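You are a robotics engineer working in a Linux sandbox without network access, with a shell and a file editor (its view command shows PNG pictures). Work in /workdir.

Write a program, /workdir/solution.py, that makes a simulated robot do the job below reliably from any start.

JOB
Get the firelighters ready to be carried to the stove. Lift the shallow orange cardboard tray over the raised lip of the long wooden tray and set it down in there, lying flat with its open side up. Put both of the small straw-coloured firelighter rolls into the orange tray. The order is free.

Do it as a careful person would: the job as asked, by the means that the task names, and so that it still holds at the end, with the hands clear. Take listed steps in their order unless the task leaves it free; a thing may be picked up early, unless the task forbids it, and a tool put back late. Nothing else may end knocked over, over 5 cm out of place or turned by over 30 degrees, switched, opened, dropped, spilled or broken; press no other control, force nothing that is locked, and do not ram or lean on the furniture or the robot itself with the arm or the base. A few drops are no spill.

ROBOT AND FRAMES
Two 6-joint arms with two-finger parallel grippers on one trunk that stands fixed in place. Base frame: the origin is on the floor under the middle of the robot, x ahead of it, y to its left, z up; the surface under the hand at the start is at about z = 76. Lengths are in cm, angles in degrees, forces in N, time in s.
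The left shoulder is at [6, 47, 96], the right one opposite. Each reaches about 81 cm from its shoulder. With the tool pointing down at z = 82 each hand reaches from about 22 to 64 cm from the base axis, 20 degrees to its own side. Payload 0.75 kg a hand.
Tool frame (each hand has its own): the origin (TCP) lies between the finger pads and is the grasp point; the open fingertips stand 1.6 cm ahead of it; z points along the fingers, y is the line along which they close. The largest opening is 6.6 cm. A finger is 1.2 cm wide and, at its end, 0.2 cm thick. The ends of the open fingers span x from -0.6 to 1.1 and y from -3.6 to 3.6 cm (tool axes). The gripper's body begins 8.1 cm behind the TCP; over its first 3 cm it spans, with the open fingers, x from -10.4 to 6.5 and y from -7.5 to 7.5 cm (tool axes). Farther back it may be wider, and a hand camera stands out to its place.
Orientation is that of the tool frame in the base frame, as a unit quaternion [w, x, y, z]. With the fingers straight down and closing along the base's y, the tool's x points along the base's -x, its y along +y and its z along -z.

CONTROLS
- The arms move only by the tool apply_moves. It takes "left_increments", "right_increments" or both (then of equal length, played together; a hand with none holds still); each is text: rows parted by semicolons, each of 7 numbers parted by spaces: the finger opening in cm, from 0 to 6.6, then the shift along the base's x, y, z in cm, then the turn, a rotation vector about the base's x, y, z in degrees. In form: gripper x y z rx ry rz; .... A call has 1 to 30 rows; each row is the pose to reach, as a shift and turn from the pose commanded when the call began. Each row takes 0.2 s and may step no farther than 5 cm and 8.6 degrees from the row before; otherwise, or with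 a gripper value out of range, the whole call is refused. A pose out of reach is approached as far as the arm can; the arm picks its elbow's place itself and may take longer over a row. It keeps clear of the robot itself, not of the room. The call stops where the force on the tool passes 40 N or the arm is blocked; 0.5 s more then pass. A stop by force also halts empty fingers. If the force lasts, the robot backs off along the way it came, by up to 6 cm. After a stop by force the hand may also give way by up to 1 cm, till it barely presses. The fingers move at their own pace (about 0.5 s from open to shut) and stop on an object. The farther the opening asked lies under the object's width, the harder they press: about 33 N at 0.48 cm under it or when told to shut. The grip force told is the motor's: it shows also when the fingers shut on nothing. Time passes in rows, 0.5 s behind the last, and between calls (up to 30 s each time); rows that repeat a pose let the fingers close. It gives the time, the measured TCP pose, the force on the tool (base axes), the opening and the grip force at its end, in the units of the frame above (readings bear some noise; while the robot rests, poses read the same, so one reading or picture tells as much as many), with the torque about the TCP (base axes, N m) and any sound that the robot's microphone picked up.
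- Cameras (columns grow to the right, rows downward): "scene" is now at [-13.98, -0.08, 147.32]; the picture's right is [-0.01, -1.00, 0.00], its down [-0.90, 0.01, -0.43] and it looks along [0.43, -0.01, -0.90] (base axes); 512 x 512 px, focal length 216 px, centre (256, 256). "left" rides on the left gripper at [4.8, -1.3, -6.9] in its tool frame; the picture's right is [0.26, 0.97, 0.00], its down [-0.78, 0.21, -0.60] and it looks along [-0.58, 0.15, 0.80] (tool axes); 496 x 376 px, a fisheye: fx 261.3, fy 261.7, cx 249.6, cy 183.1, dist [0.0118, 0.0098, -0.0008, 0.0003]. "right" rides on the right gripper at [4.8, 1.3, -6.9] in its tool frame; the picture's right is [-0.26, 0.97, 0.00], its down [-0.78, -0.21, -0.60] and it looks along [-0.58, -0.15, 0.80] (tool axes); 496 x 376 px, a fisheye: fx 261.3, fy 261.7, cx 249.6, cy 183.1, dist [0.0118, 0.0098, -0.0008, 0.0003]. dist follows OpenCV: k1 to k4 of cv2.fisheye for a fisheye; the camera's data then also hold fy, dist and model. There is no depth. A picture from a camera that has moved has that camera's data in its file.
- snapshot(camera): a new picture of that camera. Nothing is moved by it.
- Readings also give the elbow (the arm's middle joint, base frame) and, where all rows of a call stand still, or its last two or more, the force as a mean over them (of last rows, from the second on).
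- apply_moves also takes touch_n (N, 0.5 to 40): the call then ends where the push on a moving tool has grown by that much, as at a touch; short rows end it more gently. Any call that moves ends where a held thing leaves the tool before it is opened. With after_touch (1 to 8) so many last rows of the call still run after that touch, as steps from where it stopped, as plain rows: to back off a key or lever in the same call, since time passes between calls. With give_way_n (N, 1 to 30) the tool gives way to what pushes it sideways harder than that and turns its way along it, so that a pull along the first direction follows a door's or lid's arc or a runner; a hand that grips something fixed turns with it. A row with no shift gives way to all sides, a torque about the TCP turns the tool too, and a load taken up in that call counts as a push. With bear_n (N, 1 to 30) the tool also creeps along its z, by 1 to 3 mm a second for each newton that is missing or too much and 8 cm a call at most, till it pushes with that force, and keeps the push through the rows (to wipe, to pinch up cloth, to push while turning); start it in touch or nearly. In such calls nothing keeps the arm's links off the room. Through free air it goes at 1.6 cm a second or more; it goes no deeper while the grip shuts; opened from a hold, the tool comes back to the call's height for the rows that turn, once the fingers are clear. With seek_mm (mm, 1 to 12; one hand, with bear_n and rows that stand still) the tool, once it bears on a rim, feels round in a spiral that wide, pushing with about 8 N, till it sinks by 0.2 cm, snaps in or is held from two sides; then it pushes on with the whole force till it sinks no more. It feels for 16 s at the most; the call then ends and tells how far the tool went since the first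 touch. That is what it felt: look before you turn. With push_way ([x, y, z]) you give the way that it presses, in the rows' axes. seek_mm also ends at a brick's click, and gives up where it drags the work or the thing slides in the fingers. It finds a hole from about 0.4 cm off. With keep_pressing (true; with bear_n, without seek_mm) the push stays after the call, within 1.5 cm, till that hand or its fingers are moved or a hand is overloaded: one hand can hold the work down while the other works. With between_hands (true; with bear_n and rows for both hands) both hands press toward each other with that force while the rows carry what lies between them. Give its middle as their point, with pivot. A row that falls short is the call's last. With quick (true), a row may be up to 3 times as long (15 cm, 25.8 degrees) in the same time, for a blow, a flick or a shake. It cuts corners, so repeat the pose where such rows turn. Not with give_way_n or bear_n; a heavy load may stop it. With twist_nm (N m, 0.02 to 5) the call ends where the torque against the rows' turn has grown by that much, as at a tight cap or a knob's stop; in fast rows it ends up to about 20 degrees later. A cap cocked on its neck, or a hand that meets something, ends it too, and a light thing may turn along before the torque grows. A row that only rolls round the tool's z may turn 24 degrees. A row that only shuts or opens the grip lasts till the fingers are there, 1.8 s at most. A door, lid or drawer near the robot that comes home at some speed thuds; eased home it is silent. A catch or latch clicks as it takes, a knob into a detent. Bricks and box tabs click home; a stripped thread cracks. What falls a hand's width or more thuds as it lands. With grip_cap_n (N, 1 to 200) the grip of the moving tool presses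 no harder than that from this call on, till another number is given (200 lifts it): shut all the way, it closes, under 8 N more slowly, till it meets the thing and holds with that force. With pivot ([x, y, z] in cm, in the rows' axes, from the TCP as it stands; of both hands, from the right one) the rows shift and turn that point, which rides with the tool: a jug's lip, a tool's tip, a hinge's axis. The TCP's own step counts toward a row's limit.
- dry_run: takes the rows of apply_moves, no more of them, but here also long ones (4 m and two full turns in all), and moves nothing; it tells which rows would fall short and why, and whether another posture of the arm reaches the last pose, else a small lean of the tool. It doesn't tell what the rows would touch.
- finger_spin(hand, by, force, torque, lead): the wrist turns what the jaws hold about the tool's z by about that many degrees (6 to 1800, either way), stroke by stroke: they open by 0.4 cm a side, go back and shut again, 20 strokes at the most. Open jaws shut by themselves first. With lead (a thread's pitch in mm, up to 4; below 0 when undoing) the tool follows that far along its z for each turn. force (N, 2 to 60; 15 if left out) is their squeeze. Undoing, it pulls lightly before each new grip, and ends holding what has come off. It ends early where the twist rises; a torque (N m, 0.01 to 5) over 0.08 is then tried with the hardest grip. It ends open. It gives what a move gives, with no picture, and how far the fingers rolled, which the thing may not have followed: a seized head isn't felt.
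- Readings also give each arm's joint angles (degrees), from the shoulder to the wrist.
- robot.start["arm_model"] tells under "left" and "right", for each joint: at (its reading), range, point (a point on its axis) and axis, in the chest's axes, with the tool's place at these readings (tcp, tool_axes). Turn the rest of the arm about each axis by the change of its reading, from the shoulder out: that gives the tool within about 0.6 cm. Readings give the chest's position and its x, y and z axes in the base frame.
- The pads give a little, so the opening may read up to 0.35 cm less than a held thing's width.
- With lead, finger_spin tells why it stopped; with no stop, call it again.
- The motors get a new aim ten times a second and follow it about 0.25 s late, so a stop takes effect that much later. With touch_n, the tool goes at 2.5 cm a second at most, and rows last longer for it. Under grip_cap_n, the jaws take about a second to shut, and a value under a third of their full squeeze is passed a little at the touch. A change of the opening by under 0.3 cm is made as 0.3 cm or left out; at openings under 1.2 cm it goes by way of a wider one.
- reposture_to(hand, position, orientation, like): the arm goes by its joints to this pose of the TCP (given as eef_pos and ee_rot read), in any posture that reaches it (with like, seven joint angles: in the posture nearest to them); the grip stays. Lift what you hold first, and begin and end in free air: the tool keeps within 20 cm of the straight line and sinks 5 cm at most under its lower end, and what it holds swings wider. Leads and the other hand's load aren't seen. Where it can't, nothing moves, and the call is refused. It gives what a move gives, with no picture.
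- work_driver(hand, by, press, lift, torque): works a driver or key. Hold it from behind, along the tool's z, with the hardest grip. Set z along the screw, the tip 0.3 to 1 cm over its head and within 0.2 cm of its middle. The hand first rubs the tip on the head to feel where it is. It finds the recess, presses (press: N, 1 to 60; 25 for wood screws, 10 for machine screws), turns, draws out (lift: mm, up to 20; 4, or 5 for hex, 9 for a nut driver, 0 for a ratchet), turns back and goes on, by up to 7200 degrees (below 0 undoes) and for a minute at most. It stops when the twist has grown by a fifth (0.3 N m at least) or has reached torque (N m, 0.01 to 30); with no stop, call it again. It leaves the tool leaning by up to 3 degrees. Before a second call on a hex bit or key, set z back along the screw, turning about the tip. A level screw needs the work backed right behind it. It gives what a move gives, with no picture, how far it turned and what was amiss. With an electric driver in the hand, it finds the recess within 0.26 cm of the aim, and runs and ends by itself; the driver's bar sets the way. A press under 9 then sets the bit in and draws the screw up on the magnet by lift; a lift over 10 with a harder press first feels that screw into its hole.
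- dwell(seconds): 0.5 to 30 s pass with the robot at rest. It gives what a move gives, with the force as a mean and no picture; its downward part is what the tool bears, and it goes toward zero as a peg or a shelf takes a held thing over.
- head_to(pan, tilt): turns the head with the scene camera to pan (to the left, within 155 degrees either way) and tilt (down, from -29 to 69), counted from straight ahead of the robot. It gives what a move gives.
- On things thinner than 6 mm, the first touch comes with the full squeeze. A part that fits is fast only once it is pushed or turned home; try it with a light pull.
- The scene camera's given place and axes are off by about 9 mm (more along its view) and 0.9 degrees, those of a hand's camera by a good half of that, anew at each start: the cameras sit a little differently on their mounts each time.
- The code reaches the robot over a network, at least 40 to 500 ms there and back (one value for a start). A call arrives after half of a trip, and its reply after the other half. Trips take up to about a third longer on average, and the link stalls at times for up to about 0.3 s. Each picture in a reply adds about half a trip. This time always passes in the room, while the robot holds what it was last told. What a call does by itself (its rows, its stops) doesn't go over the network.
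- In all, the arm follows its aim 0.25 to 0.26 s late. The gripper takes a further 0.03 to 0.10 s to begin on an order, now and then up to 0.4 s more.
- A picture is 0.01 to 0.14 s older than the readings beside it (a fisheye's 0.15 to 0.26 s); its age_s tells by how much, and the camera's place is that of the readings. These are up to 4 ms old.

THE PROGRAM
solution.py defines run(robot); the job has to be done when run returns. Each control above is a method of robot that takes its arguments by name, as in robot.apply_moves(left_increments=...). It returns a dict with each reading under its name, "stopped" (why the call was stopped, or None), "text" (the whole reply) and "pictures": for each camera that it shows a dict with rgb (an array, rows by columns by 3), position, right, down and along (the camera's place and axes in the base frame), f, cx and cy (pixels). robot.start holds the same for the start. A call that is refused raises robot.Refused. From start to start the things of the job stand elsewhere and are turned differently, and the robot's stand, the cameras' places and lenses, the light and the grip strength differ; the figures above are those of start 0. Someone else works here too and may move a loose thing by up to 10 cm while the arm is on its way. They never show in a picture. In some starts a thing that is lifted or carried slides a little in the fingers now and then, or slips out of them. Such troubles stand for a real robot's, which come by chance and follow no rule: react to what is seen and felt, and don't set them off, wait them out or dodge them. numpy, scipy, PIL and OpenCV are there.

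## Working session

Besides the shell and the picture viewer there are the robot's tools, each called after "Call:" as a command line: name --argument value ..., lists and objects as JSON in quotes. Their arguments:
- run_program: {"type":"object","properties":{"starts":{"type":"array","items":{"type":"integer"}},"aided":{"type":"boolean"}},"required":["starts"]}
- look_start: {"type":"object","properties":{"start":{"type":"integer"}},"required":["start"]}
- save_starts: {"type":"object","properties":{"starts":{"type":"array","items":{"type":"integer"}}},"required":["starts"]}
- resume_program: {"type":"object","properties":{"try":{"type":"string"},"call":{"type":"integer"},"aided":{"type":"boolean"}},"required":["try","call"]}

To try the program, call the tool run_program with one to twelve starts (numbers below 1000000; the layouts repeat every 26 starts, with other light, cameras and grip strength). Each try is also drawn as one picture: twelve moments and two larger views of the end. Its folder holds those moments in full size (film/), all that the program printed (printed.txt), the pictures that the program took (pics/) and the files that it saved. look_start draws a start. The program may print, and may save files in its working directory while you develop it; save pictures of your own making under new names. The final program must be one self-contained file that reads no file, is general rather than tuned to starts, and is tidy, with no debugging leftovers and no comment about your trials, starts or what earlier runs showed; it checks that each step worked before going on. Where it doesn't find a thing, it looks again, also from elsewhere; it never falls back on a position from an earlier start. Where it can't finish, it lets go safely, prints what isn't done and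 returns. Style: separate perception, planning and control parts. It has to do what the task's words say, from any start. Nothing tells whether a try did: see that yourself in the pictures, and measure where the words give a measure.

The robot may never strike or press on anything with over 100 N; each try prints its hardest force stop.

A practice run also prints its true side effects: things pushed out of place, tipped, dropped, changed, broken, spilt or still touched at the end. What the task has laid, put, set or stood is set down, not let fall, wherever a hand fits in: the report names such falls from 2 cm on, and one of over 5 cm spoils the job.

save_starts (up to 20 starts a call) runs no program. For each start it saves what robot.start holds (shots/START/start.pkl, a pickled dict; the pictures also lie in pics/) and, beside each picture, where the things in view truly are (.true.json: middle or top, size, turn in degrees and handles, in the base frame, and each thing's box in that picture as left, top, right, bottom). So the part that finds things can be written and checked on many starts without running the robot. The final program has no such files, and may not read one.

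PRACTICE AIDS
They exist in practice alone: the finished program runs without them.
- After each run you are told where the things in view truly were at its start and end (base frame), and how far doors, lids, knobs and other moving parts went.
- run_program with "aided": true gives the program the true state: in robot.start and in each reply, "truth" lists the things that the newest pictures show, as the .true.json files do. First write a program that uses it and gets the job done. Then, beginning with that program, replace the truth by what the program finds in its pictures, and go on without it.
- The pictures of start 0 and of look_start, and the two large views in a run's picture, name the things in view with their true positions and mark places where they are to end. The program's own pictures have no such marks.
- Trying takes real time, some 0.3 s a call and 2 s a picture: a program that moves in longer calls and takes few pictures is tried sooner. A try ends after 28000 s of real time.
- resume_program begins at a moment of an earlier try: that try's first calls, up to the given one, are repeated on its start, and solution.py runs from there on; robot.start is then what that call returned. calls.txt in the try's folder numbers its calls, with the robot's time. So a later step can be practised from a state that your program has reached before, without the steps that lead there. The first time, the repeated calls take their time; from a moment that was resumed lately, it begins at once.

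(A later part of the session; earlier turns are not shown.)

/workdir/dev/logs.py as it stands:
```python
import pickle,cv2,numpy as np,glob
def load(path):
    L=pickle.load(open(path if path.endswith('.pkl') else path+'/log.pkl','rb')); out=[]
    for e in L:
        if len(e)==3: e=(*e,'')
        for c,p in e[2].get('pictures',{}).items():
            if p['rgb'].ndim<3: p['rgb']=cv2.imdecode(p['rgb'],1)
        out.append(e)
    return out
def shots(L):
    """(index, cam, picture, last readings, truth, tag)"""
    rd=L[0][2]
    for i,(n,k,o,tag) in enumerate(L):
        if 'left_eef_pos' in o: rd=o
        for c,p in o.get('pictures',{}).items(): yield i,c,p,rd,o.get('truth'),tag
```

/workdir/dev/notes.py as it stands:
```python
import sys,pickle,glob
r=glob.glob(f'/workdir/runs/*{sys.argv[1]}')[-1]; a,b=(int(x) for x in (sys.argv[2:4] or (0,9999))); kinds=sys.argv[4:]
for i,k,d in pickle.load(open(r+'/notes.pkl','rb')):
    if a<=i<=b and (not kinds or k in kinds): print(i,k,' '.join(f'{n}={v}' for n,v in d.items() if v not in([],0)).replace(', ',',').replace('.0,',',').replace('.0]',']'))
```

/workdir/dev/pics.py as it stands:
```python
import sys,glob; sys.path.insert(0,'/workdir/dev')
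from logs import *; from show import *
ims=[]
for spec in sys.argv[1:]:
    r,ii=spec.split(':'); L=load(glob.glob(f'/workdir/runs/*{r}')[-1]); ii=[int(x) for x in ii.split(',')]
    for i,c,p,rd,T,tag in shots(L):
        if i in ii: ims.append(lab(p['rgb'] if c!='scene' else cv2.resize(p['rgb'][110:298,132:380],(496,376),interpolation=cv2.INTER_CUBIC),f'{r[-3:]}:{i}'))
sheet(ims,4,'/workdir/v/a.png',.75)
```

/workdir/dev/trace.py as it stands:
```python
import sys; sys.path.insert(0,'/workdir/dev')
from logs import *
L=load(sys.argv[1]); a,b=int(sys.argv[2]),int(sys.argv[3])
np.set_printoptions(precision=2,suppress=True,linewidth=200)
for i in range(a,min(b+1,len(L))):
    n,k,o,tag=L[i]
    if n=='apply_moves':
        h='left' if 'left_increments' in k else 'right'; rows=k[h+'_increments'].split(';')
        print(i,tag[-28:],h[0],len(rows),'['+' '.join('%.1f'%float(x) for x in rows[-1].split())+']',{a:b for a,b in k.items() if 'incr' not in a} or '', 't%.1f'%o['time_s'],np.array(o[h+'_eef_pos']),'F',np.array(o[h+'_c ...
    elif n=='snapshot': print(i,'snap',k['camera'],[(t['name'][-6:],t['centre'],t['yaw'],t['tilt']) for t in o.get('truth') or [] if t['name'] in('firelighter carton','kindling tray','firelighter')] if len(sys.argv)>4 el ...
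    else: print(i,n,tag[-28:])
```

Call:
run_program --starts '[4,9,32,10,1,2]' --aided true

```text
start 4: the program ran to its end; ended at 289 s after 147 calls; force stops 0; side effects: none; picture: runs/010_start4/film.png
truly, at the start (base frame, cm): firelighter carton middle [44.7, -14.3, 77.0], turned 177.0 degrees; kindling tray middle [48.7, 12.5, 78.5], turned -90.0 degrees; firelighter middle [27.9, -9.9, 77.3], turned -176.0 degrees; firelighter middle [35.7, 17.4, 77.3], turned 105.0 degrees; photo slide middle [55.0, -18.5, 76.1], turned -90.0 degrees; photo slide middle [55.0, -25.0, 76.1], turned -89.0 degrees; money jar lid middle [64.9, -37.0, 89.8], turned to -0.0 degrees (shut 0.0, open 110.0); photo slide middle [62.0, -18.5, 76.1], turned -92.0 degrees; photo slide middle [62.0, -25.0, 76.1], turned -87.0 degrees
truly, at the end (base frame, cm): firelighter carton middle [48.4, 13.2, 77.8], turned 88.0 degrees; kindling tray middle [48.7, 12.5, 78.5], turned -90.0 degrees; firelighter middle [48.1, 10.4, 78.5], turned -2.0 degrees; firelighter middle [48.3, 15.7, 78.5], turned 178.0 degrees; tin of metal polish middle [36.0, -64.0, 77.1], turned -90.0 degrees; coin middle [54.0, -46.0, 76.1], turned -30.0 degrees; coin middle [54.6, -49.6, 76.1], turned -30.0 degrees; coin middle [53.6, -53.2, 76.1], turned -30.0 degrees; money jar lid middle [64.9, -37.0, 89.8], turned to -0.0 degrees (shut 0.0, open 110.0); photo slide middle [55.0, -25.0, 76.1], turned -89.0 degrees; lantern crank middle [38.0, 71.1, 79.4], turned to 0.0 degrees (shut 0.0, open 360.0); battery tester middle [59.0, 35.0, 77.3], turned -90.0 degrees; coin middle [58.1, -46.0, 76.1], turned -30.0 degrees
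truly, parts that move: money jar lid turns from 0 (shut) to 110 (open) degrees: -0 at the start, -0 to -0 on the way, -0 at the end; battery tester button slides from 0 (shut) to 2 (open) mm: -0 at the start, -0 to -0 on the way, -0 at the end; lantern crank turns from 0 (shut) to 360 (open) degrees: 0 at the start, 0 to 0 on the way, 0 at the end; slide viewer switch turns from 0 (shut) to 24 (open) degrees: -0 at the start, -0 to -0 on the way, -0 at the end; money jar zero button slides from 0 (shut) to 2 (open) mm: -0 at the start, -0 to -0 on the way, -0 at the end; lighter trigger slides from 0 (shut) to 4 (open) mm: -0 at the start, -0 to -0 on the way, -0 at the end
Looking again: the orange tray is not where it was expected
Looking again: the fingers did not get the firelighter roll
Done: the orange tray lies in the wooden tray with both rolls in it.

start 9: the program ran to its end; ended at 179 s after 113 calls; force stops 0; side effects: none; picture: runs/010_start9/film.png
truly, at the start (base frame, cm): firelighter carton middle [50.5, -15.6, 77.0], turned -80.0 degrees; kindling tray middle [44.4, 15.8, 78.5], turned 89.0 degrees; firelighter middle [31.1, -11.4, 77.3], turned -142.0 degrees; firelighter middle [31.1, 5.4, 77.3], turned -54.0 degrees; photo slide middle [55.0, -28.5, 76.1], turned -90.0 degrees; photo slide middle [55.0, -35.0, 76.1], turned -89.0 degrees; photo slide middle [62.0, -28.5, 76.1], turned -92.0 degrees; battery tester button middle [57.0, 23.0, 78.4], slid to -0.0 (shut 0.0, open 0.2); photo slide middle [62.0, -35.0, 76.1], turned -87.0 degrees; slide viewer switch middle [71.9, -12.5, 84.9], turned to -0.0 degrees (shut 0.0, open 24.0); slide viewer middle [69.3, -15.0, 80.2], turned 90.0 degrees; battery tester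 middle [59.0, 25.0, 77.3], turned -90.0 degrees; money jar lid middle [64.9, -47.0, 89.8], turned to -0.0 degrees (shut 0.0, open 110.0); rechargeable battery middle [66.0, 17.0, 76.7], turned 180.0 degrees; counting money jar middle [65.5, -47.0, 83.0], turned -90.0 degrees
truly, at the end (base frame, cm): firelighter carton middle [44.2, 15.7, 77.8], turned 91.0 degrees; kindling tray middle [44.4, 15.8, 78.5], turned 89.0 degrees; firelighter middle [44.4, 12.1, 78.5], turned -179.0 degrees; firelighter middle [44.5, 18.9, 78.5], turned -1.0 degrees; lantern crank middle [38.0, 61.0, 79.4], turned to 0.0 degrees (shut 0.0, open 360.0); wind-up lantern middle [38.0, 68.0, 86.9], turned -90.0 degrees; photo slide middle [55.0, -35.0, 76.1], turned -89.0 degrees; photo slide middle [55.0, -28.5, 76.1], turned -90.0 degrees; nutcracker lever middle [60.0, 56.3, 92.8], turned to -0.0 degrees (shut 0.0, open 61.0); money jar lid middle [64.9, -47.0, 89.8], turned to -0.0 degrees (shut 0.0, open 110.0); coin middle [54.0, -56.0, 76.1], turned -30.0 degrees; battery tester button middle [57.0, 23.0, 78.4], slid to -0.0 (shut 0.0, open 0.2)
truly, parts that move: battery tester button slides from 0 (shut) to 2 (open) mm: -0 at the start, -0 to -0 on the way, -0 at the end; slide viewer switch turns from 0 (shut) to 24 (open) degrees: -0 at the start, -0 to -0 on the way, -0 at the end; money jar lid turns from 0 (shut) to 110 (open) degrees: -0 at the start, -0 to -0 on the way, -0 at the end; lantern crank turns from 0 (shut) to 360 (open) degrees: 0 at the start, 0 to 0 on the way, 0 at the end; lantern switch turns from 0 (shut) to 24 (open) degrees: -0 at the start, -0 to -0 on the way, -0 at the end; nutcracker lever turns from 0 (shut) to 61 (open) degrees: -0 at the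 start, -0 to -0 on the way, -0 at the end; lighter trigger slides from 0 (shut) to 4 (open) mm: -0 at the start, -0 to -0 on the way, -0 at the end
Looking again: the left hand was stopped: stopped in row 5 (left hand): the held thing left the tool; the commanded pose is now the measured one
Done: the orange tray lies in the wooden tray with both rolls in it.

start 32: the program ran to its end; ended at 216 s after 120 calls; force stops 0; side effects: none; picture: runs/010_start32/film.png
truly, at the start (base frame, cm): firelighter carton middle [46.8, -10.3, 77.0], turned 173.0 degrees; kindling tray middle [39.0, 16.3, 78.5], turned -87.0 degrees; firelighter middle [30.4, -5.0, 77.3], turned -162.0 degrees; firelighter middle [22.9, 2.2, 77.3], turned 125.0 degrees; photo slide middle [50.0, -18.5, 76.1], turned -90.0 degrees; photo slide middle [50.0, -25.0, 76.1], turned -89.0 degrees; photo slide middle [57.0, -18.5, 76.1], turned -92.0 degrees; photo slide middle [57.0, -25.0, 76.1], turned -87.0 degrees; money jar lid middle [59.9, -37.0, 89.8], turned to -0.0 degrees (shut 0.0, open 110.0); battery tester button middle [52.0, 33.0, 78.4], slid to -0.0 (shut 0.0, open 0.2); slide viewer middle [64.3, -5.0, 80.2], turned 90.0 degrees; slide viewer switch middle [66.9, -2.5, 84.9], turned to -0.0 degrees (shut 0.0, open 24.0); money jar zero button middle [63.0, -37.0, 90.9], slid to -0.0 (shut 0.0, open 0.2); counting money jar middle [60.5, -37.0, 83.0], turned -90.0 degrees; rechargeable battery middle [61.0, 27.0, 76.7], turned 180.0 degrees; battery tester middle [54.0, 35.0, 77.3], turned -90.0 degrees
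truly, at the end (base frame, cm): firelighter carton middle [38.8, 13.3, 77.8], turned 92.0 degrees; kindling tray middle [39.0, 16.3, 78.5], turned -87.0 degrees; firelighter middle [38.8, 16.6, 78.5], turned 2.0 degrees; firelighter middle [38.7, 10.9, 78.5], turned -177.0 degrees; tin of metal polish middle [31.0, -64.0, 77.1], turned -90.0 degrees; coin middle [49.0, -46.0, 76.1], turned -30.0 degrees; coin middle [49.5, -49.6, 76.1], turned -30.0 degrees; money jar lid middle [61.1, -37.9, 89.8], turned to -0.0 degrees (shut 0.0, open 110.0); coin middle [48.5, -53.2, 76.1], turned -30.0 degrees; photo slide middle [50.0, -25.0, 76.1], turned -89.0 degrees; battery tester middle [54.0, 35.0, 77.3], turned -90.0 degrees; coin middle [53.0, -46.0, 76.1], turned -30.0 degrees; coin middle [53.8, -49.6, 76.1], turned -30.0 degrees; money jar zero button middle [64.2, -38.0, 90.9], slid to -0.0 (shut 0.0, open 0.2); lantern crank middle [33.0, 71.0, 79.4], turned to 0.0 degrees (shut 0.0, open 360.0); coin middle [52.9, -53.2, 76.1], turned -30.0 degrees
truly, parts that move: money jar lid turns from 0 (shut) to 110 (open) degrees: -0 at the start, -0 to -0 on the way, -0 at the end; battery tester button slides from 0 (shut) to 2 (open) mm: -0 at the start, -0 to -0 on the way, -0 at the end; slide viewer switch turns from 0 (shut) to 24 (open) degrees: -0 at the start, -0 to -0 on the way, -0 at the end; money jar zero button slides from 0 (shut) to 2 (open) mm: -0 at the start, -0 to -0 on the way, -0 at the end; lantern crank turns from 0 (shut) to 360 (open) degrees: 0 at the start, 0 to 0 on the way, 0 at the end; nutcracker lever turns from 0 (shut) to 61 (open) degrees: -0 at the start, -0 to -0 on the way, -0 at the end
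Looking again: the firelighter roll is not where it was expected
Looking again: the firelighter roll is not where it was expected
Looking again: the firelighter roll is not where it was expected
Looking again: the firelighter roll needs another grasp
Done: the orange tray lies in the wooden tray with both rolls in it.

start 10: the program ran to its end; ended at 140 s after 85 calls; force stops 0; side effects: none; picture: runs/010_start10/film.png
truly, at the start (base frame, cm): firelighter carton middle [39.5, -8.3, 77.0], turned -30.0 degrees; kindling tray middle [49.5, 21.5, 78.5], turned 87.0 degrees; firelighter middle [35.6, 10.1, 77.3], turned 142.0 degrees; firelighter middle [28.5, 16.1, 77.3], turned -115.0 degrees; photo slide middle [55.0, -8.5, 76.1], turned -90.0 degrees; photo slide middle [55.0, -15.0, 76.1], turned -89.0 degrees; money jar lid middle [64.9, -27.0, 89.8], turned to -0.0 degrees (shut 0.0, open 110.0); photo slide middle [62.0, -8.5, 76.1], turned -92.0 degrees; photo slide middle [62.0, -15.0, 76.1], turned -87.0 degrees; money jar zero button middle [68.0, -27.0, 90.9], slid to -0.0 (shut 0.0, open 0.2); counting money jar middle [65.5, -27.0, 83.0], turned -90.0 degrees; coin middle [54.0, -36.0, 76.1], turned -30.0 degrees; slide viewer switch middle [71.9, 7.5, 84.9], turned to -0.0 degrees (shut 0.0, open 24.0); coin middle [58.0, -36.0, 76.1], turned -30.0 degrees; battery tester middle [59.0, 45.0, 77.3], turned -90.0 degrees; slide viewer middle [69.3, 5.0, 80.2], turned 90.0 degrees
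truly, at the end (base frame, cm): firelighter carton middle [49.6, 20.9, 77.8], turned 89.0 degrees; kindling tray middle [49.5, 21.5, 78.5], turned 87.0 degrees; firelighter middle [49.9, 23.8, 78.5], turned 178.0 degrees; firelighter middle [49.7, 18.0, 78.5], turned -1.0 degrees; tin of metal polish middle [36.0, -54.0, 77.1], turned -90.0 degrees; coin middle [53.5, -43.2, 76.1], turned -30.0 degrees; coin middle [54.0, -36.0, 76.1], turned -30.0 degrees; felt polishing block middle [37.0, -67.0, 78.9], turned -90.0 degrees; coin middle [54.5, -39.6, 76.1], turned -30.0 degrees; coin middle [58.0, -36.0, 76.1], turned -30.0 degrees; coin middle [57.9, -43.2, 76.1], turned -30.0 degrees; music box lid middle [57.9, -58.0, 83.5], turned to -0.0 degrees (shut 0.0, open 95.0); coin middle [58.8, -39.6, 76.1], turned -30.0 degrees; battery tester middle [59.0, 45.0, 77.3], turned -90.0 degrees; money jar lid middle [64.9, -27.0, 89.8], turned to -0.0 degrees (shut 0.0, open 110.0)
truly, parts that move: money jar lid turns from 0 (shut) to 110 (open) degrees: -0 at the start, -0 to -0 on the way, -0 at the end; money jar zero button slides from 0 (shut) to 2 (open) mm: -0 at the start, -0 to -0 on the way, -0 at the end; slide viewer switch turns from 0 (shut) to 24 (open) degrees: -0 at the start, -0 to -0 on the way, -0 at the end; music box lid turns from 0 (shut) to 95 (open) degrees: -0 at the start, -0 to -0 on the way, -0 at the end; battery tester button slides from 0 (shut) to 2 (open) mm: -0 at the start, -0 to -0 on the way, -0 at the end
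Looking again: the orange tray is not where it was expected
Looking again: the orange tray is not where it was expected
Done: the orange tray lies in the wooden tray with both rolls in it.

start 1: the program ran to its end; ended at 124 s after 75 calls; force stops 0; side effects: none; picture: runs/010_start1/film.png
truly, at the start (base frame, cm): firelighter carton middle [43.0, -5.0, 77.0], turned -180.0 degrees; kindling tray middle [45.0, 17.0, 78.5], turned 84.0 degrees; firelighter middle [31.7, -9.9, 77.3], turned 110.0 degrees; firelighter middle [29.5, 9.3, 77.3], turned -144.0 degrees; battery tester button middle [52.0, 38.0, 78.4], slid to -0.0 (shut 0.0, open 0.2); photo slide middle [50.0, -13.5, 76.1], turned -90.0 degrees; photo slide middle [50.0, -20.0, 76.1], turned -89.0 degrees; money jar lid middle [59.9, -32.0, 89.8], turned to -0.0 degrees (shut 0.0, open 110.0); battery tester middle [54.0, 40.0, 77.3], turned -90.0 degrees; rechargeable battery middle [61.0, 32.0, 76.7], turned 180.0 degrees; money jar zero button middle [63.0, -32.0, 90.9], slid to -0.0 (shut 0.0, open 0.2); photo slide middle [57.0, -13.5, 76.1], turned -92.0 degrees; photo slide middle [57.0, -20.0, 76.1], turned -87.0 degrees; rechargeable battery middle [65.0, 32.0, 76.7], turned 180.0 degrees; counting money jar middle [60.5, -32.0, 83.0], turned -90.0 degrees; slide viewer middle [64.3, 0.0, 80.2], turned 90.0 degrees
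truly, at the end (base frame, cm): firelighter carton middle [44.7, 17.0, 77.8], turned -98.0 degrees; kindling tray middle [45.0, 17.0, 78.5], turned 84.0 degrees; firelighter middle [44.7, 13.8, 78.5], turned 172.0 degrees; firelighter middle [45.1, 19.8, 78.5], turned -7.0 degrees; tin of metal polish middle [31.0, -59.0, 77.1], turned -90.0 degrees; coin middle [49.0, -41.0, 76.1], turned -30.0 degrees; battery tester button middle [52.0, 38.0, 78.4], slid to -0.0 (shut 0.0, open 0.2); coin middle [49.5, -44.6, 76.1], turned -30.0 degrees; coin middle [48.5, -48.2, 76.1], turned -30.0 degrees; money jar lid middle [59.9, -32.0, 89.8], turned to -0.0 degrees (shut 0.0, open 110.0); battery tester middle [54.0, 40.0, 77.3], turned -90.0 degrees; coin middle [53.0, -41.0, 76.1], turned -30.0 degrees; coin middle [53.8, -44.6, 76.1], turned -30.0 degrees; coin middle [52.9, -48.2, 76.1], turned -30.0 degrees; money jar zero button middle [63.0, -32.0, 90.9], slid to -0.0 (shut 0.0, open 0.2); photo slide middle [50.0, -20.0, 76.1], turned -89.0 degrees
truly, parts that move: battery tester button slides from 0 (shut) to 2 (open) mm: -0 at the start, -0 to -0 on the way, -0 at the end; money jar lid turns from 0 (shut) to 110 (open) degrees: -0 at the start, -0 to -0 on the way, -0 at the end; money jar zero button slides from 0 (shut) to 2 (open) mm: -0 at the start, -0 to -0 on the way, -0 at the end; music box lid turns from 0 (shut) to 95 (open) degrees: -0 at the start, -0 to -0 on the way, -0 at the end
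Done: the orange tray lies in the wooden tray with both rolls in it.

start 2: the program crashed; ended at 141 s after 98 calls; force stops 0; side effects: none; picture: runs/010_start2/film.png
truly, at the start (base frame, cm): firelighter carton middle [40.0, -15.2, 77.0], turned -84.0 degrees; kindling tray middle [49.2, 12.3, 78.5], turned 91.0 degrees; firelighter middle [29.7, 2.9, 77.3], turned -152.0 degrees; firelighter middle [36.6, 15.2, 77.3], turned -89.0 degrees; photo slide middle [55.0, -18.5, 76.1], turned -90.0 degrees; photo slide middle [55.0, -25.0, 76.1], turned -89.0 degrees; money jar lid middle [64.9, -37.0, 89.8], turned to -0.0 degrees (shut 0.0, open 110.0); photo slide middle [62.0, -18.5, 76.1], turned -92.0 degrees; photo slide middle [62.0, -25.0, 76.1], turned -87.0 degrees; money jar zero button middle [68.0, -37.0, 90.9], slid to -0.0 (shut 0.0, open 0.2)
truly, at the end (base frame, cm): firelighter carton middle [49.1, 12.3, 77.8], turned -90.0 degrees; kindling tray middle [49.2, 12.3, 78.5], turned 91.0 degrees; firelighter middle [49.4, 17.4, 78.5], turned 0.0 degrees; firelighter middle [48.7, 10.8, 78.5], turned -174.0 degrees; battery tester button middle [57.0, 33.0, 78.4], slid to -0.0 (shut 0.0, open 0.2); slide viewer switch middle [71.9, -2.5, 84.9], turned to -0.0 degrees (shut 0.0, open 24.0); slide viewer middle [69.3, -5.0, 80.2], turned 90.0 degrees; battery tester middle [59.0, 35.0, 77.3], turned -90.0 degrees; rechargeable battery middle [70.0, 27.0, 76.7], turned 180.0 degrees; photo slide middle [55.0, -18.5, 76.1], turned -90.0 degrees; photo slide middle [62.0, -18.5, 76.1], turned -92.0 degrees; photo slide middle [55.0, -25.0, 76.1], turned -89.0 degrees; photo slide middle [62.0, -25.0, 76.1], turned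 -87.0 degrees; tea cup middle [86.2, 7.7, 79.7], turned -80.0 degrees; tin of metal polish middle [36.0, -64.0, 77.1], turned -90.0 degrees; saucer middle [86.0, 9.0, 76.7], turned -90.0 degrees
truly, parts that move: money jar lid turns from 0 (shut) to 110 (open) degrees: -0 at the start, -0 to -0 on the way, -0 at the end; money jar zero button slides from 0 (shut) to 2 (open) mm: -0 at the start, -0 to -0 on the way, -0 at the end; battery tester button slides from 0 (shut) to 2 (open) mm: -0 at the start, -0 to -0 on the way, -0 at the end; lantern crank turns from 0 (shut) to 360 (open) degrees: 0 at the start, 0 to 0 on the way, 0 at the end; slide viewer switch turns from 0 (shut) to 24 (open) degrees: -0 at the start, -0 to -0 on the way, -0 at the end; lighter trigger slides from 0 (shut) to 4 (open) mm: -0 at the start, -0 to -0 on the way, -0 at the end
lback=callback_wrapped)
    return trf_no_bounds(
        fun, jac, x0, f0, J0, ftol, xtol, gtol, max_nfev, x_scale,
        loss_function, tr_solver, tr_options, verbose, callback=callback)
    f_new = fun(x_new)
    self._update_fun()
    ~~~~~~~~~~~~~~~~^^
    self.f = self.fun_wrapped(xp_copy(self.x))
             ~~~~~~~~~~~~~~~~^^^^^^^^^^^^^^^^^
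    return np.atleast_1d(self.fun(x))
                         ~~~~~~~~^^^
    return self.f(x, *self.args, **self.kwargs)
           ~~~~~~^^^^^^^^^^^^^^^^^^^^^^^^^^^^^^
  File "solution.py", line 533, in misfits
    off = (beyond_outline(carton(step), self.eye, rays) + step[6]) / scale
           ~~~~~~~~~~~~~~^^^^^^^^^^^^^^^^^^^^^^^^^^^^^^
  File "solution.py", line 459, in beyond_outline
    return np.max(rays @ bounding.T, axis=-1) * norm(corners.mean(0))
           ~~~~~~^^^^^^^^^^^^^^^^^^^^^^^^^^^^
    return _wrapreduction(a, np.maximum, 'max', axis, None, out,
                          keepdims=keepdims, initial=initial, where=where)
    return ufunc.reduce(obj, axis, dtype, out, **passkwargs)
           ~~~~~~~~~~~~^^^^^^^^^^^^^^^^^^^^^^^^^^^^^^^^^^^^^
ValueError: zero-size array to reduction operation maximum which has no identity
```

```bash
cd /workdir && cat dev/events.py | head -50; grep -n "solution.py" runs/010_start2/printed.txt | head -20; python dev/events.py runs/010_start{2,32,9} | cut -c1-220
```

```text
"""in-hand motion and outside moves, from truth in a log"""
import sys; sys.path.insert(0,'/workdir/dev')
from logs import *; from geo import tool
np.set_printoptions(precision=1,suppress=True,linewidth=200)
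for r in sys.argv[1:]:
    L=load(r); print('==',r); prev={}; rel=None
    for i,c,p,rd,T,tag in shots(L):
        if not T: continue
        held=[h for h in('left','right') if rd[h+'_grip_force']>3]
        cur=[(t['name'][-6:],np.array(t['centre']),t['yaw'],t['tilt']) for t in T if t['name'] in('firelighter carton','kindling tray','firelighter')]
        hi=None
        if held:
            P,R=tool(rd,held[0]); k=[x for x in cur if x[0]!='g tray' and x[0]==('carton' if rd[held[0]+'_finger_gap']<1.2 else 'ighter')]
            if k:
                hi=min(k,key=lambda x:np.linalg.norm(x[1]-P)); q=(hi[1]-P)@R; ry=(hi[2]-np.degrees(np.arctan2(R[1,0],R[0,0]))+45)%90-45
                new=np.array([*q,ry/10,hi[3]/10])
                if (rel is not None and np.abs(new-rel).max()>.7) or hi[3]>7 and (rel is None or abs(hi[3]/10-rel[4])>.2): print('  ',i,'inhand',hi[0],'was',rel,'now',new,'gap',rd[held[0]+'_finger_gap'],'z',round(P[2],1),'at',hi[1])
                rel=new
        else: rel=None
        for x in cur:
            old=prev.get(x[0],[])
            if old and x is not hi and (x[0]!='ighter' or len(old)==2):
                o=min(old,key=lambda o:np.linalg.norm(o[1]-x[1]))
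                if np.linalg.norm(o[1]-x[1])>.8 or abs(o[3]-x[3])>4: print('  ',i,'moved',x[0],o[1:],'->',x[1:],'hands',np.array(rd['left_eef_pos']),np.array(rd['right_eef_pos']))
        for n in set(x[0] for x in cur):
            k=[x for x in cur if x[0]==n]
            if n=='ighter' and len(k)==1 and len(prev.get(n,[]))==2: k=k+[max(prev[n],key=lambda o:np.linalg.norm(o[1]-k[0][1]))]
            prev[n]=k
6:  File "solution.py", line 1708, in run
9:  File "solution.py", line 1661, in run
11:  File "solution.py", line 1367, in run
14:  File "solution.py", line 1502, in move
17:  File "solution.py", line 1647, in bring
20:  File "solution.py", line 1624, in line_up
22:  File "solution.py", line 1605, in sight_place
25:  File "solution.py", line 1413, in sight_carton
27:  File "solution.py", line 577, in carton_in_sight
30:  File "solution.py", line 539, in fit
56:  File "solution.py", line 533, in misfits
59:  File "solution.py", line 459, in beyond_outline
== runs/010_start2
   39 inhand carton was [-0.7 -6.5  1.6 -0.1  0.5] now [-0.6 -6.5  1.9 -0.2  0.8] gap 0.23 z 86.7 at [48.6 11.7 84.5]
   46 inhand carton was [-0.6 -6.7  1.9 -0.2  0.9] now [-0.5 -6.8  0.9 -0.3  0. ] gap 0.3 z 79.0 at [50.2 11.8 77.8]
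   73 moved ighter (array([50. , 14.6, 81.7]), -1.0, 4) -> (array([49.5, 15.1, 78.5]), -1.0, 0) hands [47.6 13.6 88.8] [ 23.8 -38.  103.4]
   85 inhand ighter was None now [ 1.2  0.3  1.  -0.3  0.9] gap 2.32 z 87.6 at [48.2 10.1 86.6]
   89 moved ighter (array([49.5, 15.1, 78.5]), -1.0, 0) -> (array([49.5, 17.2, 78.5]), 0.0, 0) hands [48.1 11.8 80.6] [ 23.9 -38.  103.5]
   95 inhand ighter was [ 1.1 -0.3  1.4 -0.3  0.7] now [ 0.8 -0.7  1.2  0.2  1.7] gap 2.32 z 86.7 at [48.8 10.2 85.7]
== runs/010_start32
   18 inhand carton was [-1.   6.9  2.1 -0.1  0.1] now [-1.   7.5  1.3 -0.   0.4] gap 0.22 z 87.8 at [39.1 14.2 87.1]
   72 inhand ighter was None now [ 1.7 -0.5  1.2  0.5  1.9] gap 2.33 z 86.6 at [39.1 10.7 85.8]
   79 moved ighter (array([39.2, 10.5, 82.3]), -179.0, 20) -> (array([38.8, 10.7, 78.5]), -177.0, 0) hands [39.  13.8 89.3] [ 23.6 -38.  103.5]
   118 moved ighter (array([39.2, 16. , 81.9]), 1.0, 4) -> (array([38.8, 16.6, 78.5]), 2.0, 0) hands [38.7 14.  89.2] [ 23.6 -38.1 103.5]
== runs/010_start9
   41 inhand carton was [-1.5  6.6  1.8  0.   0.2] now [-0.5  6.   1.9  0.   0.2] gap 0.23 z 87.7 at [44.  15.1 85.9]
   70 moved ighter (array([45.6, 18.5, 81.9]), 1.0, 6) -> (array([45.3, 18.3, 78.5]), -1.0, 0) hands [44.6 16.1 90.4] [ 24.  -37.9 103.3]
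   88 moved ighter (array([ 31.1, -11.4,  77.3]), -142.0, 0) -> (array([ 30.4, -10.9,  77.3]), -146.0, 0) hands [ 23.8  38.1 103.8] [ 24.  -37.9 103.3]
   102 inhand ighter was None now [ 0.7 -0.6  1.1  0.1  1.8] gap 2.32 z 86.2 at [44.  12.4 85.4]
   111 moved carton (array([45. , 15.1, 77.8]), 91.0, 0) -> (array([44.2, 15.7, 77.8]), 91.0, 0) hands [44.3 16.1 90. ] [ 24.  -37.9 103.3]
   111 moved ighter (array([44.8, 12.1, 81.6]), -179.0, 18) -> (array([44.4, 12.1, 78.5]), -179.0, 0) hands [44.3 16.1 90. ] [ 24.  -37.9 103.3]
   111 moved ighter (array([45.3, 18.3, 78.5]), -1.0, 0) -> (array([44.5, 18.9, 78.5]), -1.0, 0) hands [44.3 16.1 90. ] [ 24.  -37.9 103.3]
```

```bash
cd /workdir && python dev/notes.py 010_start32 0 90 | cut -c1-300
```

```text
4 survey offset=[0,0] tray=([39,14.8,78.5],92,0) carton=([46.8,-11.9,77],173,0) loose=[([22.8,-0,77.2],135,0),([31.2,-6.4,77.2],30,0)] tsc=[0.91,0.91] cc=[4.5,46.3] spots=[(1,[23,-0]),(0.683,[31,-6]),(0.333,[58,-31]),(0.286,[53,-32])]
4 plan offset=[0,0] hand=right thing=orange tray at=([46.8,-11.9,77],173,0) to=([39.2,12.4,77.8],92,0) into=wooden tray cost=3.2 opening=3.8 lean=21
7 carton offset=[0,0] seen=([46.6,-10.1,77.5],174,3) was=([46.8,-11.9,77],173,0) fit=[1,1,3]
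9 carton offset=[-0.3,1.8] seen=([47.1,-12.1,77.4],173,3) was=([46.8,-11.9,77],174,0) fit=[0.9,1,3]
9 aim offset=[0,1.6] v=[0.6,-0,0.5,0.3,-0.6,-1]
11 carton offset=[0,1.6] seen=([46.8,-12,77.4],174,3) was=([46.8,-11.9,77],173,0) fit=[0.9,1,3]
11 aim offset=[-0,1.5] v=[-0.1,-0.4,0,-0,0.2,-0.4]
13 settled offset=[-0,1.5] v=-0.1
16 load offset=[-0,1.5] load=([46.3,-12.2,84.6],173,3) grasp=[-6.9,1.4,1.3] fit=[0.2,1,3]
18 load offset=[-0,1.5] load=([39.3,12.1,86.7],92,4) grasp=[-7,1.4,1.3] fit=[0.9,1,4]
19 carried offset=[-0,1.5] seen=([39.5,12.8,86.7],91,3) load=([39.3,12.1,86.7],92,4) fit=[8.6,10.4]
19 over offset=[-0.3,0.8] v=[-0.4,-0.5,-8.7,0,-0,0.7]
21 load offset=[-0.3,0.8] load=([38.9,11.9,81.1],93,2) grasp=[-7,1.3,1.2] fit=[0.9,1,2]
22 carried offset=[-0.3,0.8] seen=([38.1,11.6,81.1],91,4) load=([38.9,11.9,81.1],93,2) fit=[17.6,16.8]
22 over offset=[0.5,1.1] v=[0.8,0.8,-3.4,-0,-0,-1.4]
26 lowered offset=[0.5,1.1] v=3.2
28 load offset=[0.5,1.1] load=([38.6,11.9,84.5],92,2) grasp=[-7.1,1.3,1.1] fit=[1,1,2]
30 load offset=[0.5,1.1] load=([38.9,12.6,86.9],91,2) grasp=[-7.1,1.2,1.1] fit=[0.2,1,2]
31 carried offset=[0.5,1.1] seen=([39.7,12.6,86.9],90,1) load=([38.9,12.6,86.9],91,2) fit=[3.8,7.4]
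31 over offset=[-0.2,1.1] v=[-0.5,-0.3,-9,0,-0,1.6]
33 load offset=[-0.2,1.1] load=([38.7,12.2,83.3],93,3) grasp=[-7.1,1.3,1.2] fit=[1.4,1,3]
34 carried offset=[-0.2,1.1] seen=([38.3,12.2,83.2],94,3) load=([38.7,12.2,83.3],93,3) fit=[10.7,22.7]
34 over offset=[0.2,1.1] v=[0.6,0.1,-5.2,0,-0,-0.9]
38 lowered offset=[0.2,1.1] v=2.7
40 load offset=[0.2,1.1] load=([39.1,12.7,86.9],91,1) grasp=[-7.1,1.2,1] fit=[0.4,1,1]
42 load offset=[0.2,1.1] load=([39,12.6,87.8],91,1) grasp=[-7.1,1.1,0.9] fit=[0.2,1,1]
43 carried offset=[0.2,1.1] seen=([39.5,12.6,87.8],91,1) load=([39,12.6,87.8],91,1) fit=[3.9,6.6]
43 over offset=[-0.3,1.1] v=[-0.3,-0.3,-10.1,-0,-0,1.1]
45 load offset=[-0.3,1.1] load=([39.3,12.5,83.7],93,3) grasp=[-7.1,1.2,1.1] fit=[1.4,1,3]
46 carried offset=[-0.3,1.1] seen=([39.1,12.4,83.7],93,3) load=([39.3,12.5,83.7],93,3) fit=[6.6,11.7]
46 over offset=[-0.1,1.1] v=[-0.2,-0.1,-5.8,0,-0,-0.8]
48 lowered offset=[-0.1,1.1] v=0.2
49 load offset=[-0.1,1.1] load=([39.5,12.3,78.1],93,5) grasp=[-7,1.6,0.4] fit=[4,1,5]
54 carton offset=[-0.1,1.1] seen=([39,13,77.6],88,3) was=([39,12.4,77.8],92,0) fit=[1.2,1,3]
54 inspect offset=[-0,1.8] tray=([38.9,14.8,78.5],92,0) carton=([39,12.4,77.8],88,0) loose=[([22.8,-0,77.2],135,0),([31.2,-6.4,77.2],30,0)]
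56 survey offset=[-0,1.8] tray=([38.9,14.8,78.5],92,0) carton=([39,11.6,77.8],92,0) loose=[([22.8,0.4,77.2],120,0),([31.2,-6.4,77.2],30,0)] tsc=[0.81,0.28] cc=[7.7,17.3] spots=[(1,[23,0]),(0.727,[31,-6]),(0.371,[58,-31]),(0.286,[53,-32])]
56 plan offset=[-0,1.8] hand=left thing=firelighter roll at=([31.2,-6.4,77.2],30,0) to=([38.9,14.5,78.4],-178,0) into=orange tray cost=1.1 opening=5.6 lean=9
59 roll offset=[-0,1.8] seen=([24.5,1.3,77.2],124,0) was=([31.2,-6.4,77.2],30,0) f=[([24.5,1.3],[0.59,0.16,5.27,2.02,1,1,1]),([31.7,-5.3],[0.17,0.1,6.14,2.28,1,1,0.17])]
62 survey offset=[-0,1.8] tray=([38.9,14.8,78.5],92,0) carton=([38.9,11.6,77.8],92,0) loose=[([22.8,0.4,77.2],120,0),([58,-31.2,77.2],135,0)] tsc=[0.82,0.29] cc=[2.4,12.1] spots=[(1,[23,0]),(0.357,[58,-31]),(0.302,[31,-6]),(0.26,[50,-31])]
62 plan offset=[-0,1.8] hand=left thing=firelighter roll at=([22.8,0.4,77.2],120,0) to=([39,8.7,78.4],-178,0) into=orange tray cost=4.4 opening=4.2 lean=19
65 roll offset=[-0,1.8] seen=([23.5,1.2,77.2],117,0) was=([22.8,0.4,77.2],120,0) f=[([23.5,1.2],[1,0.21,6.46,1.99,1,1,1]),([30.3,-6],[0.99,0.19,6.58,2.36,1,1,0.99])]
67 roll offset=[0.6,2.6] seen=([22.8,0.3,77.2],117,0) was=([22.8,0.4,77.2],117,0) f=[([22.8,0.3],[1,0.17,6.71,2.07,1,1,1])]
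67 aim offset=[0.6,2.4] v=[0.4,-0.4,0.2,-0.5,-0.6,-0.4]
68 settled offset=[0.6,2.4] v=-0.1
72 load offset=[0.6,2.4] load=([38.4,8.5,85.3],-179,1) grasp=[-1.9,-0.5,1.3] rise=0.29
72 carton offset=[0.6,2.4] seen=([38.3,11.5,77.5],87,1) was=([38.9,11.6,77.8],92,0) fit=[0.9,1,1]
72 over offset=[0,2.3] v=[-0.2,-0.1,-6.9,-0.8,-0.5,-3.7]
74 load offset=[0,2.3] load=([39,8.5,81.9],177,1) grasp=[-1.9,-0.5,1.3] rise=0.28
74 carton offset=[0,2.3] seen=([38.9,11.5,77.5],87,1) was=([38.9,11.6,77.8],87,0) fit=[0.4,1,1]
74 over offset=[0,2.2] v=[-0.2,0.1,-3.5,0.5,0.7,-0.5]
75 lowered offset=[0,2.2] v=0.3
79 carton offset=[0,2.2] seen=([38.9,11.7,77.5],88,3) was=([38.9,11.6,77.8],87,0) fit=[1,1,3]
79 inspect offset=[0,2.4] tray=([38.9,14.8,78.5],92,0) carton=([38.9,11.6,77.8],88,0) packed=[([38.8,9.2,78.4],177,0)] loose=[([58,-31.2,77.2],135,0)] f=[([38.8,9.2],[1,0.31,6.84,2.16,1,1,1])]
81 survey offset=[0,2.4] tray=([38.9,14.8,78.5],92,0) carton=([38.8,11.5,77.8],92,0) packed=[([38.9,9.2,78.4],-178,0)] loose=[([57.6,-31.2,77.2],135,0)] tsc=[0.83,0.64] cc=[1.8,11.4] spots=[(0.391,[58,-31]),(0.316,[53,-32]),(0.308,[40,23]),(0.294,[31,-6])]
81 plan offset=[0,2.4] hand=right thing=firelighter roll at=([57.6,-31.2,77.2],135,0) to=([40,-6,77.2],-90,0) into=None cost=5.6 opening=5.6 lean=7
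84 roll offset=[0,2.4] seen=None was=([57.6,-31.2,77.2],135,0)
87 survey offset=[0,2.4] tray=([38.9,14.8,78.5],92,0) carton=([38.8,11.5,77.8],93,0) packed=[([38.9,9.1,78.4],-178,0)] loose=[([52.8,-32.4,77.2],75,0)] tsc=[0.83,0.64] cc=[2,11.4] spots=[(0.343,[53,-32]),(0.329,[61,-32]),(0.276,[31,-6]),(0.154,[58,-31])]
87 plan offset=[0,2.4] hand=right thing=firelighter roll at=([52.8,-32.4,77.2],75,0) to=([38.5,-6,77.2],90,0) into=None cost=5.5 opening=5.6
90 roll offset=[0,2.4] seen=None was=([52.8,-32.4,77.2],75,0)
```

```bash
cd /workdir && python dev/trace.py runs/010_start32 19 39 | cut -c1-230; python dev/trace.py runs/010_start32 81 92 | cut -c1-230; python dev/notes.py 010_start32 91 120 survey plan roll | cut -c1-260; python dev/pics.py 010_start32:21,22,33,34,59,84,90,65
```

```text
19 snap scene 
20 move/bring/line_up/come_down r 4 [0.0 -0.4 -0.8 -3.9 -0.8 -0.9 0.7]  t35.1 [37.68  5.61 82.42] F [11.4 25.7 -1.6] gap 0.22 13.4 
21 snap right 
22 snap scene 
23 bring/lower/settle/come_down r 9 [0.0 0.8 0.8 -3.6 0.0 0.0 -1.4] {'touch_n': 24.0} t38.4 [37.83  5.97 82.1 ] F [ 8.5 18.6 -1.2] gap 0.22 13.2 stopped in row 6 (right hand): the force on the tool changed
24 bring/lower/settle/come_down r 5 [0.0 0.3 0.3 -1.6 0.0 0.0 -0.6] {'touch_n': 24.0} t39.8 [37.95  6.07 82.42] F [ 6.5 13.6  0.8] gap 0.22 13.7 stopped in row 3 (right hand): the force on the tool changed
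25 bring/lower/settle/come_down r 5 [0.0 0.3 0.3 -1.6 0.0 0.0 -0.6] {'touch_n': 24.0} t41.3 [37.88  5.91 81.72] F [10.5 21.8 -1.4] gap 0.22 13.1 stopped in row 4 (right hand): the force on the tool changed
26 bring/lower/settle/come_down r 5 [0.0 0.3 0.3 -1.4 0.0 0.0 -0.5] {'touch_n': 24.0} t43.0 [37.95  6.01 81.97] F [ -6.5 -13.6  -0.4] gap 0.22 13.3 stopped in row 4 (right hand): the force on the tool changed
27 move/bring/carry/rise r 5 [0.0 0.0 0.0 5.4 -0.0 0.0 0.0]  t45.0 [37.99  5.92 85.52] F [-3.6 -9.2 -6.4] gap 0.22 13.5 
28 snap right 
29 move/bring/carry r 4 [0.0 0.3 0.3 0.0 -0.6 -0.2 -0.7]  t47.0 [38.38  6.61 87.85] F [-13.6 -31.9  -3.3] gap 0.22 13.7 
30 snap right 
31 snap scene 
32 move/bring/line_up/come_down r 4 [0.0 -0.6 -0.0 -1.4 1.5 -0.9 0.8]  t50.0 [37.55  6.18 84.12] F [16.2 34.3 -3. ] gap 0.22 13.3 
33 snap right 
34 snap scene 
35 bring/lower/settle/come_down r 11 [0.0 0.6 0.1 -5.4 0.0 0.0 -0.9] {'touch_n': 24.0} t54.6 [38.07  6.71 81.64] F [-0.4  1.1  4.9] gap 0.22 13.4 
36 bring/lower/settle/come_down r 7 [0.0 0.0 -0.4 -2.9 -2.3 1.0 -0.4] {'touch_n': 24.0} t56.1 [38.03  6.53 80.67] F [-0.3 -1.5 -2.4] gap 0.22 13.4 stopped in row 3 (right hand): the force on the tool changed
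37 bring/lower/settle/come_down r 7 [0.0 0.0 -0.4 -2.9 -2.3 1.0 -0.4] {'touch_n': 24.0} t57.4 [38.09  6.55 81.21] F [-2.1 -3.5  1.3] gap 0.22 13.5 stopped in row 2 (right hand): the force on the tool changed
38 bring/lower/settle/come_down r 7 [0.0 0.0 -0.4 -2.9 -2.3 1.0 -0.4] {'touch_n': 24.0} t58.6 [38.12  6.57 81.49] F [ 8.  17.3  1.3] gap 0.22 13.8 stopped in row 2 (right hand): the force on the tool changed
39 move/bring/carry/rise r 5 [0.0 0.0 0.0 6.8 0.0 -0.0 -0.0]  t60.4 [38.18  6.72 87.71] F [-10.1 -21.6  -4.9] gap 0.22 13.5 
81 snap scene 
82 move/come_over r 13 [6.6 32.6 10.4 -15.7 -2.5 -6.1 -44.4]  t142.6 [ 55.8  -27.94  87.33] F [-21.4  -9.7  -1.6] gap 6.59 0.0 
83 move/come_over/come_down r 4 [6.6 0.0 0.0 -2.5 0.0 0.0 0.0]  t144.2 [ 56.18 -27.81  85.31] F [4.5 3.8 6.2] gap 6.59 0.1 
84 snap right 
85 withdraw/rise r 5 [6.6 0.0 0.0 6.6 -0.0 -0.0 0.0]  t146.5 [ 55.9  -28.03  89.05] F [-1.8 -1.  -8.7] gap 6.59 0.0 
86 withdraw r 13 [6.6 -32.6 -10.4 11.6 2.5 6.1 44.4]  t149.9 [ 24.07 -38.01 103.35] F [10.1  4.   3.8] gap 6.59 0.1 
87 snap scene 
88 move/come_over r 12 [6.6 28.9 6.9 -14.0 0.2 -0.5 75.4]  t155.4 [ 52.12 -31.02  89.38] F [-19.7  -4.6   0.9] gap 6.59 0.0 
89 move/come_over/come_down r 4 [6.6 0.0 0.0 -2.5 0.0 0.0 0.0]  t157.0 [ 52.51 -30.98  87.35] F [3.8 2.9 8. ] gap 6.59 0.0 
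90 snap right 
91 withdraw/rise r 4 [6.6 0.0 0.0 4.9 0.0 -0.0 0.0]  t159.1 [ 52.03 -31.24  89.51] F [-2.8 -1.8 -9. ] gap 6.59 0.0 
92 withdraw r 12 [6.6 -28.9 -6.9 11.6 -0.2 0.5 -75.4]  t162.3 [ 24.02 -38.02 103.53] F [9.8 5.9 4.5] gap 6.59 0.0 
93 survey offset=[0,2.4] tray=([38.9,14.8,78.5],92,0) carton=([38.8,11.5,77.8],93,0) packed=[([39,9.2,78.4],-178,0)] loose=[([31.2,-6.4,77.2],30,0)] tsc=[0.83,0.64] cc=[2.5,12] spots=[(0.29,[31,-6]),(0.277,[61,-32])]
93 plan offset=[0,2.4] hand=left thing=firelighter roll at=([31.2,-6.4,77.2],30,0) to=([38.7,14.9,78.4],-177,0) into=orange tray cost=2.1 opening=5.6 lean=9
96 roll offset=[0,2.4] seen=([30.8,-6.6,77.2],-168,0) was=([31.2,-6.4,77.2],30,0) f=[([30.8,-6.6],[1,0.19,6.59,2.18,1,1,1])]
99 survey offset=[-0.4,2.1] tray=([38.9,14.8,78.5],92,0) carton=([38.8,11.5,77.8],92,0) packed=[([38.9,9.2,78.4],-178,0)] loose=[([31.2,-6.4,77.2],12,0)] tsc=[0.83,0.64] cc=[1.6,11.1] spots=[(0.286,[32,-6]),(0.264,[41,23]),(0.117,[58,-32])]
99 plan offset=[-0.4,2.1] hand=left thing=firelighter roll at=([31.2,-6.4,77.2],12,0) to=([38.7,14.4,78.4],-178,0) into=orange tray cost=4.0 opening=5.6 lean=7
103 roll offset=[-0.4,2.1] seen=([31,-6.4,77.2],-168,0) was=([31.2,-6.4,77.2],12,0) f=[([31,-6.4],[0.77,0.14,6.79,2.23,1,1,0.77])]
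105 roll offset=[-0.5,2.1] seen=([31.1,-6.7,77.2],-166,0) was=([31.2,-6.4,77.2],12,0) f=[([31.1,-6.7],[1,0.19,6.27,2.15,1,1,1])]
120 survey offset=[0,2.5] tray=([38.9,14.8,78.5],92,0) carton=([38.9,11.9,77.8],92,0) packed=[([39.1,9.5,78.4],-178,0),([39.1,15.1,78.4],179,0)] tsc=[0.84,0.66] cc=[3.2,50.1] spots=[(0.281,[60,-32]),(0.252,[28,2]),(0.137,[53,-32])]
```

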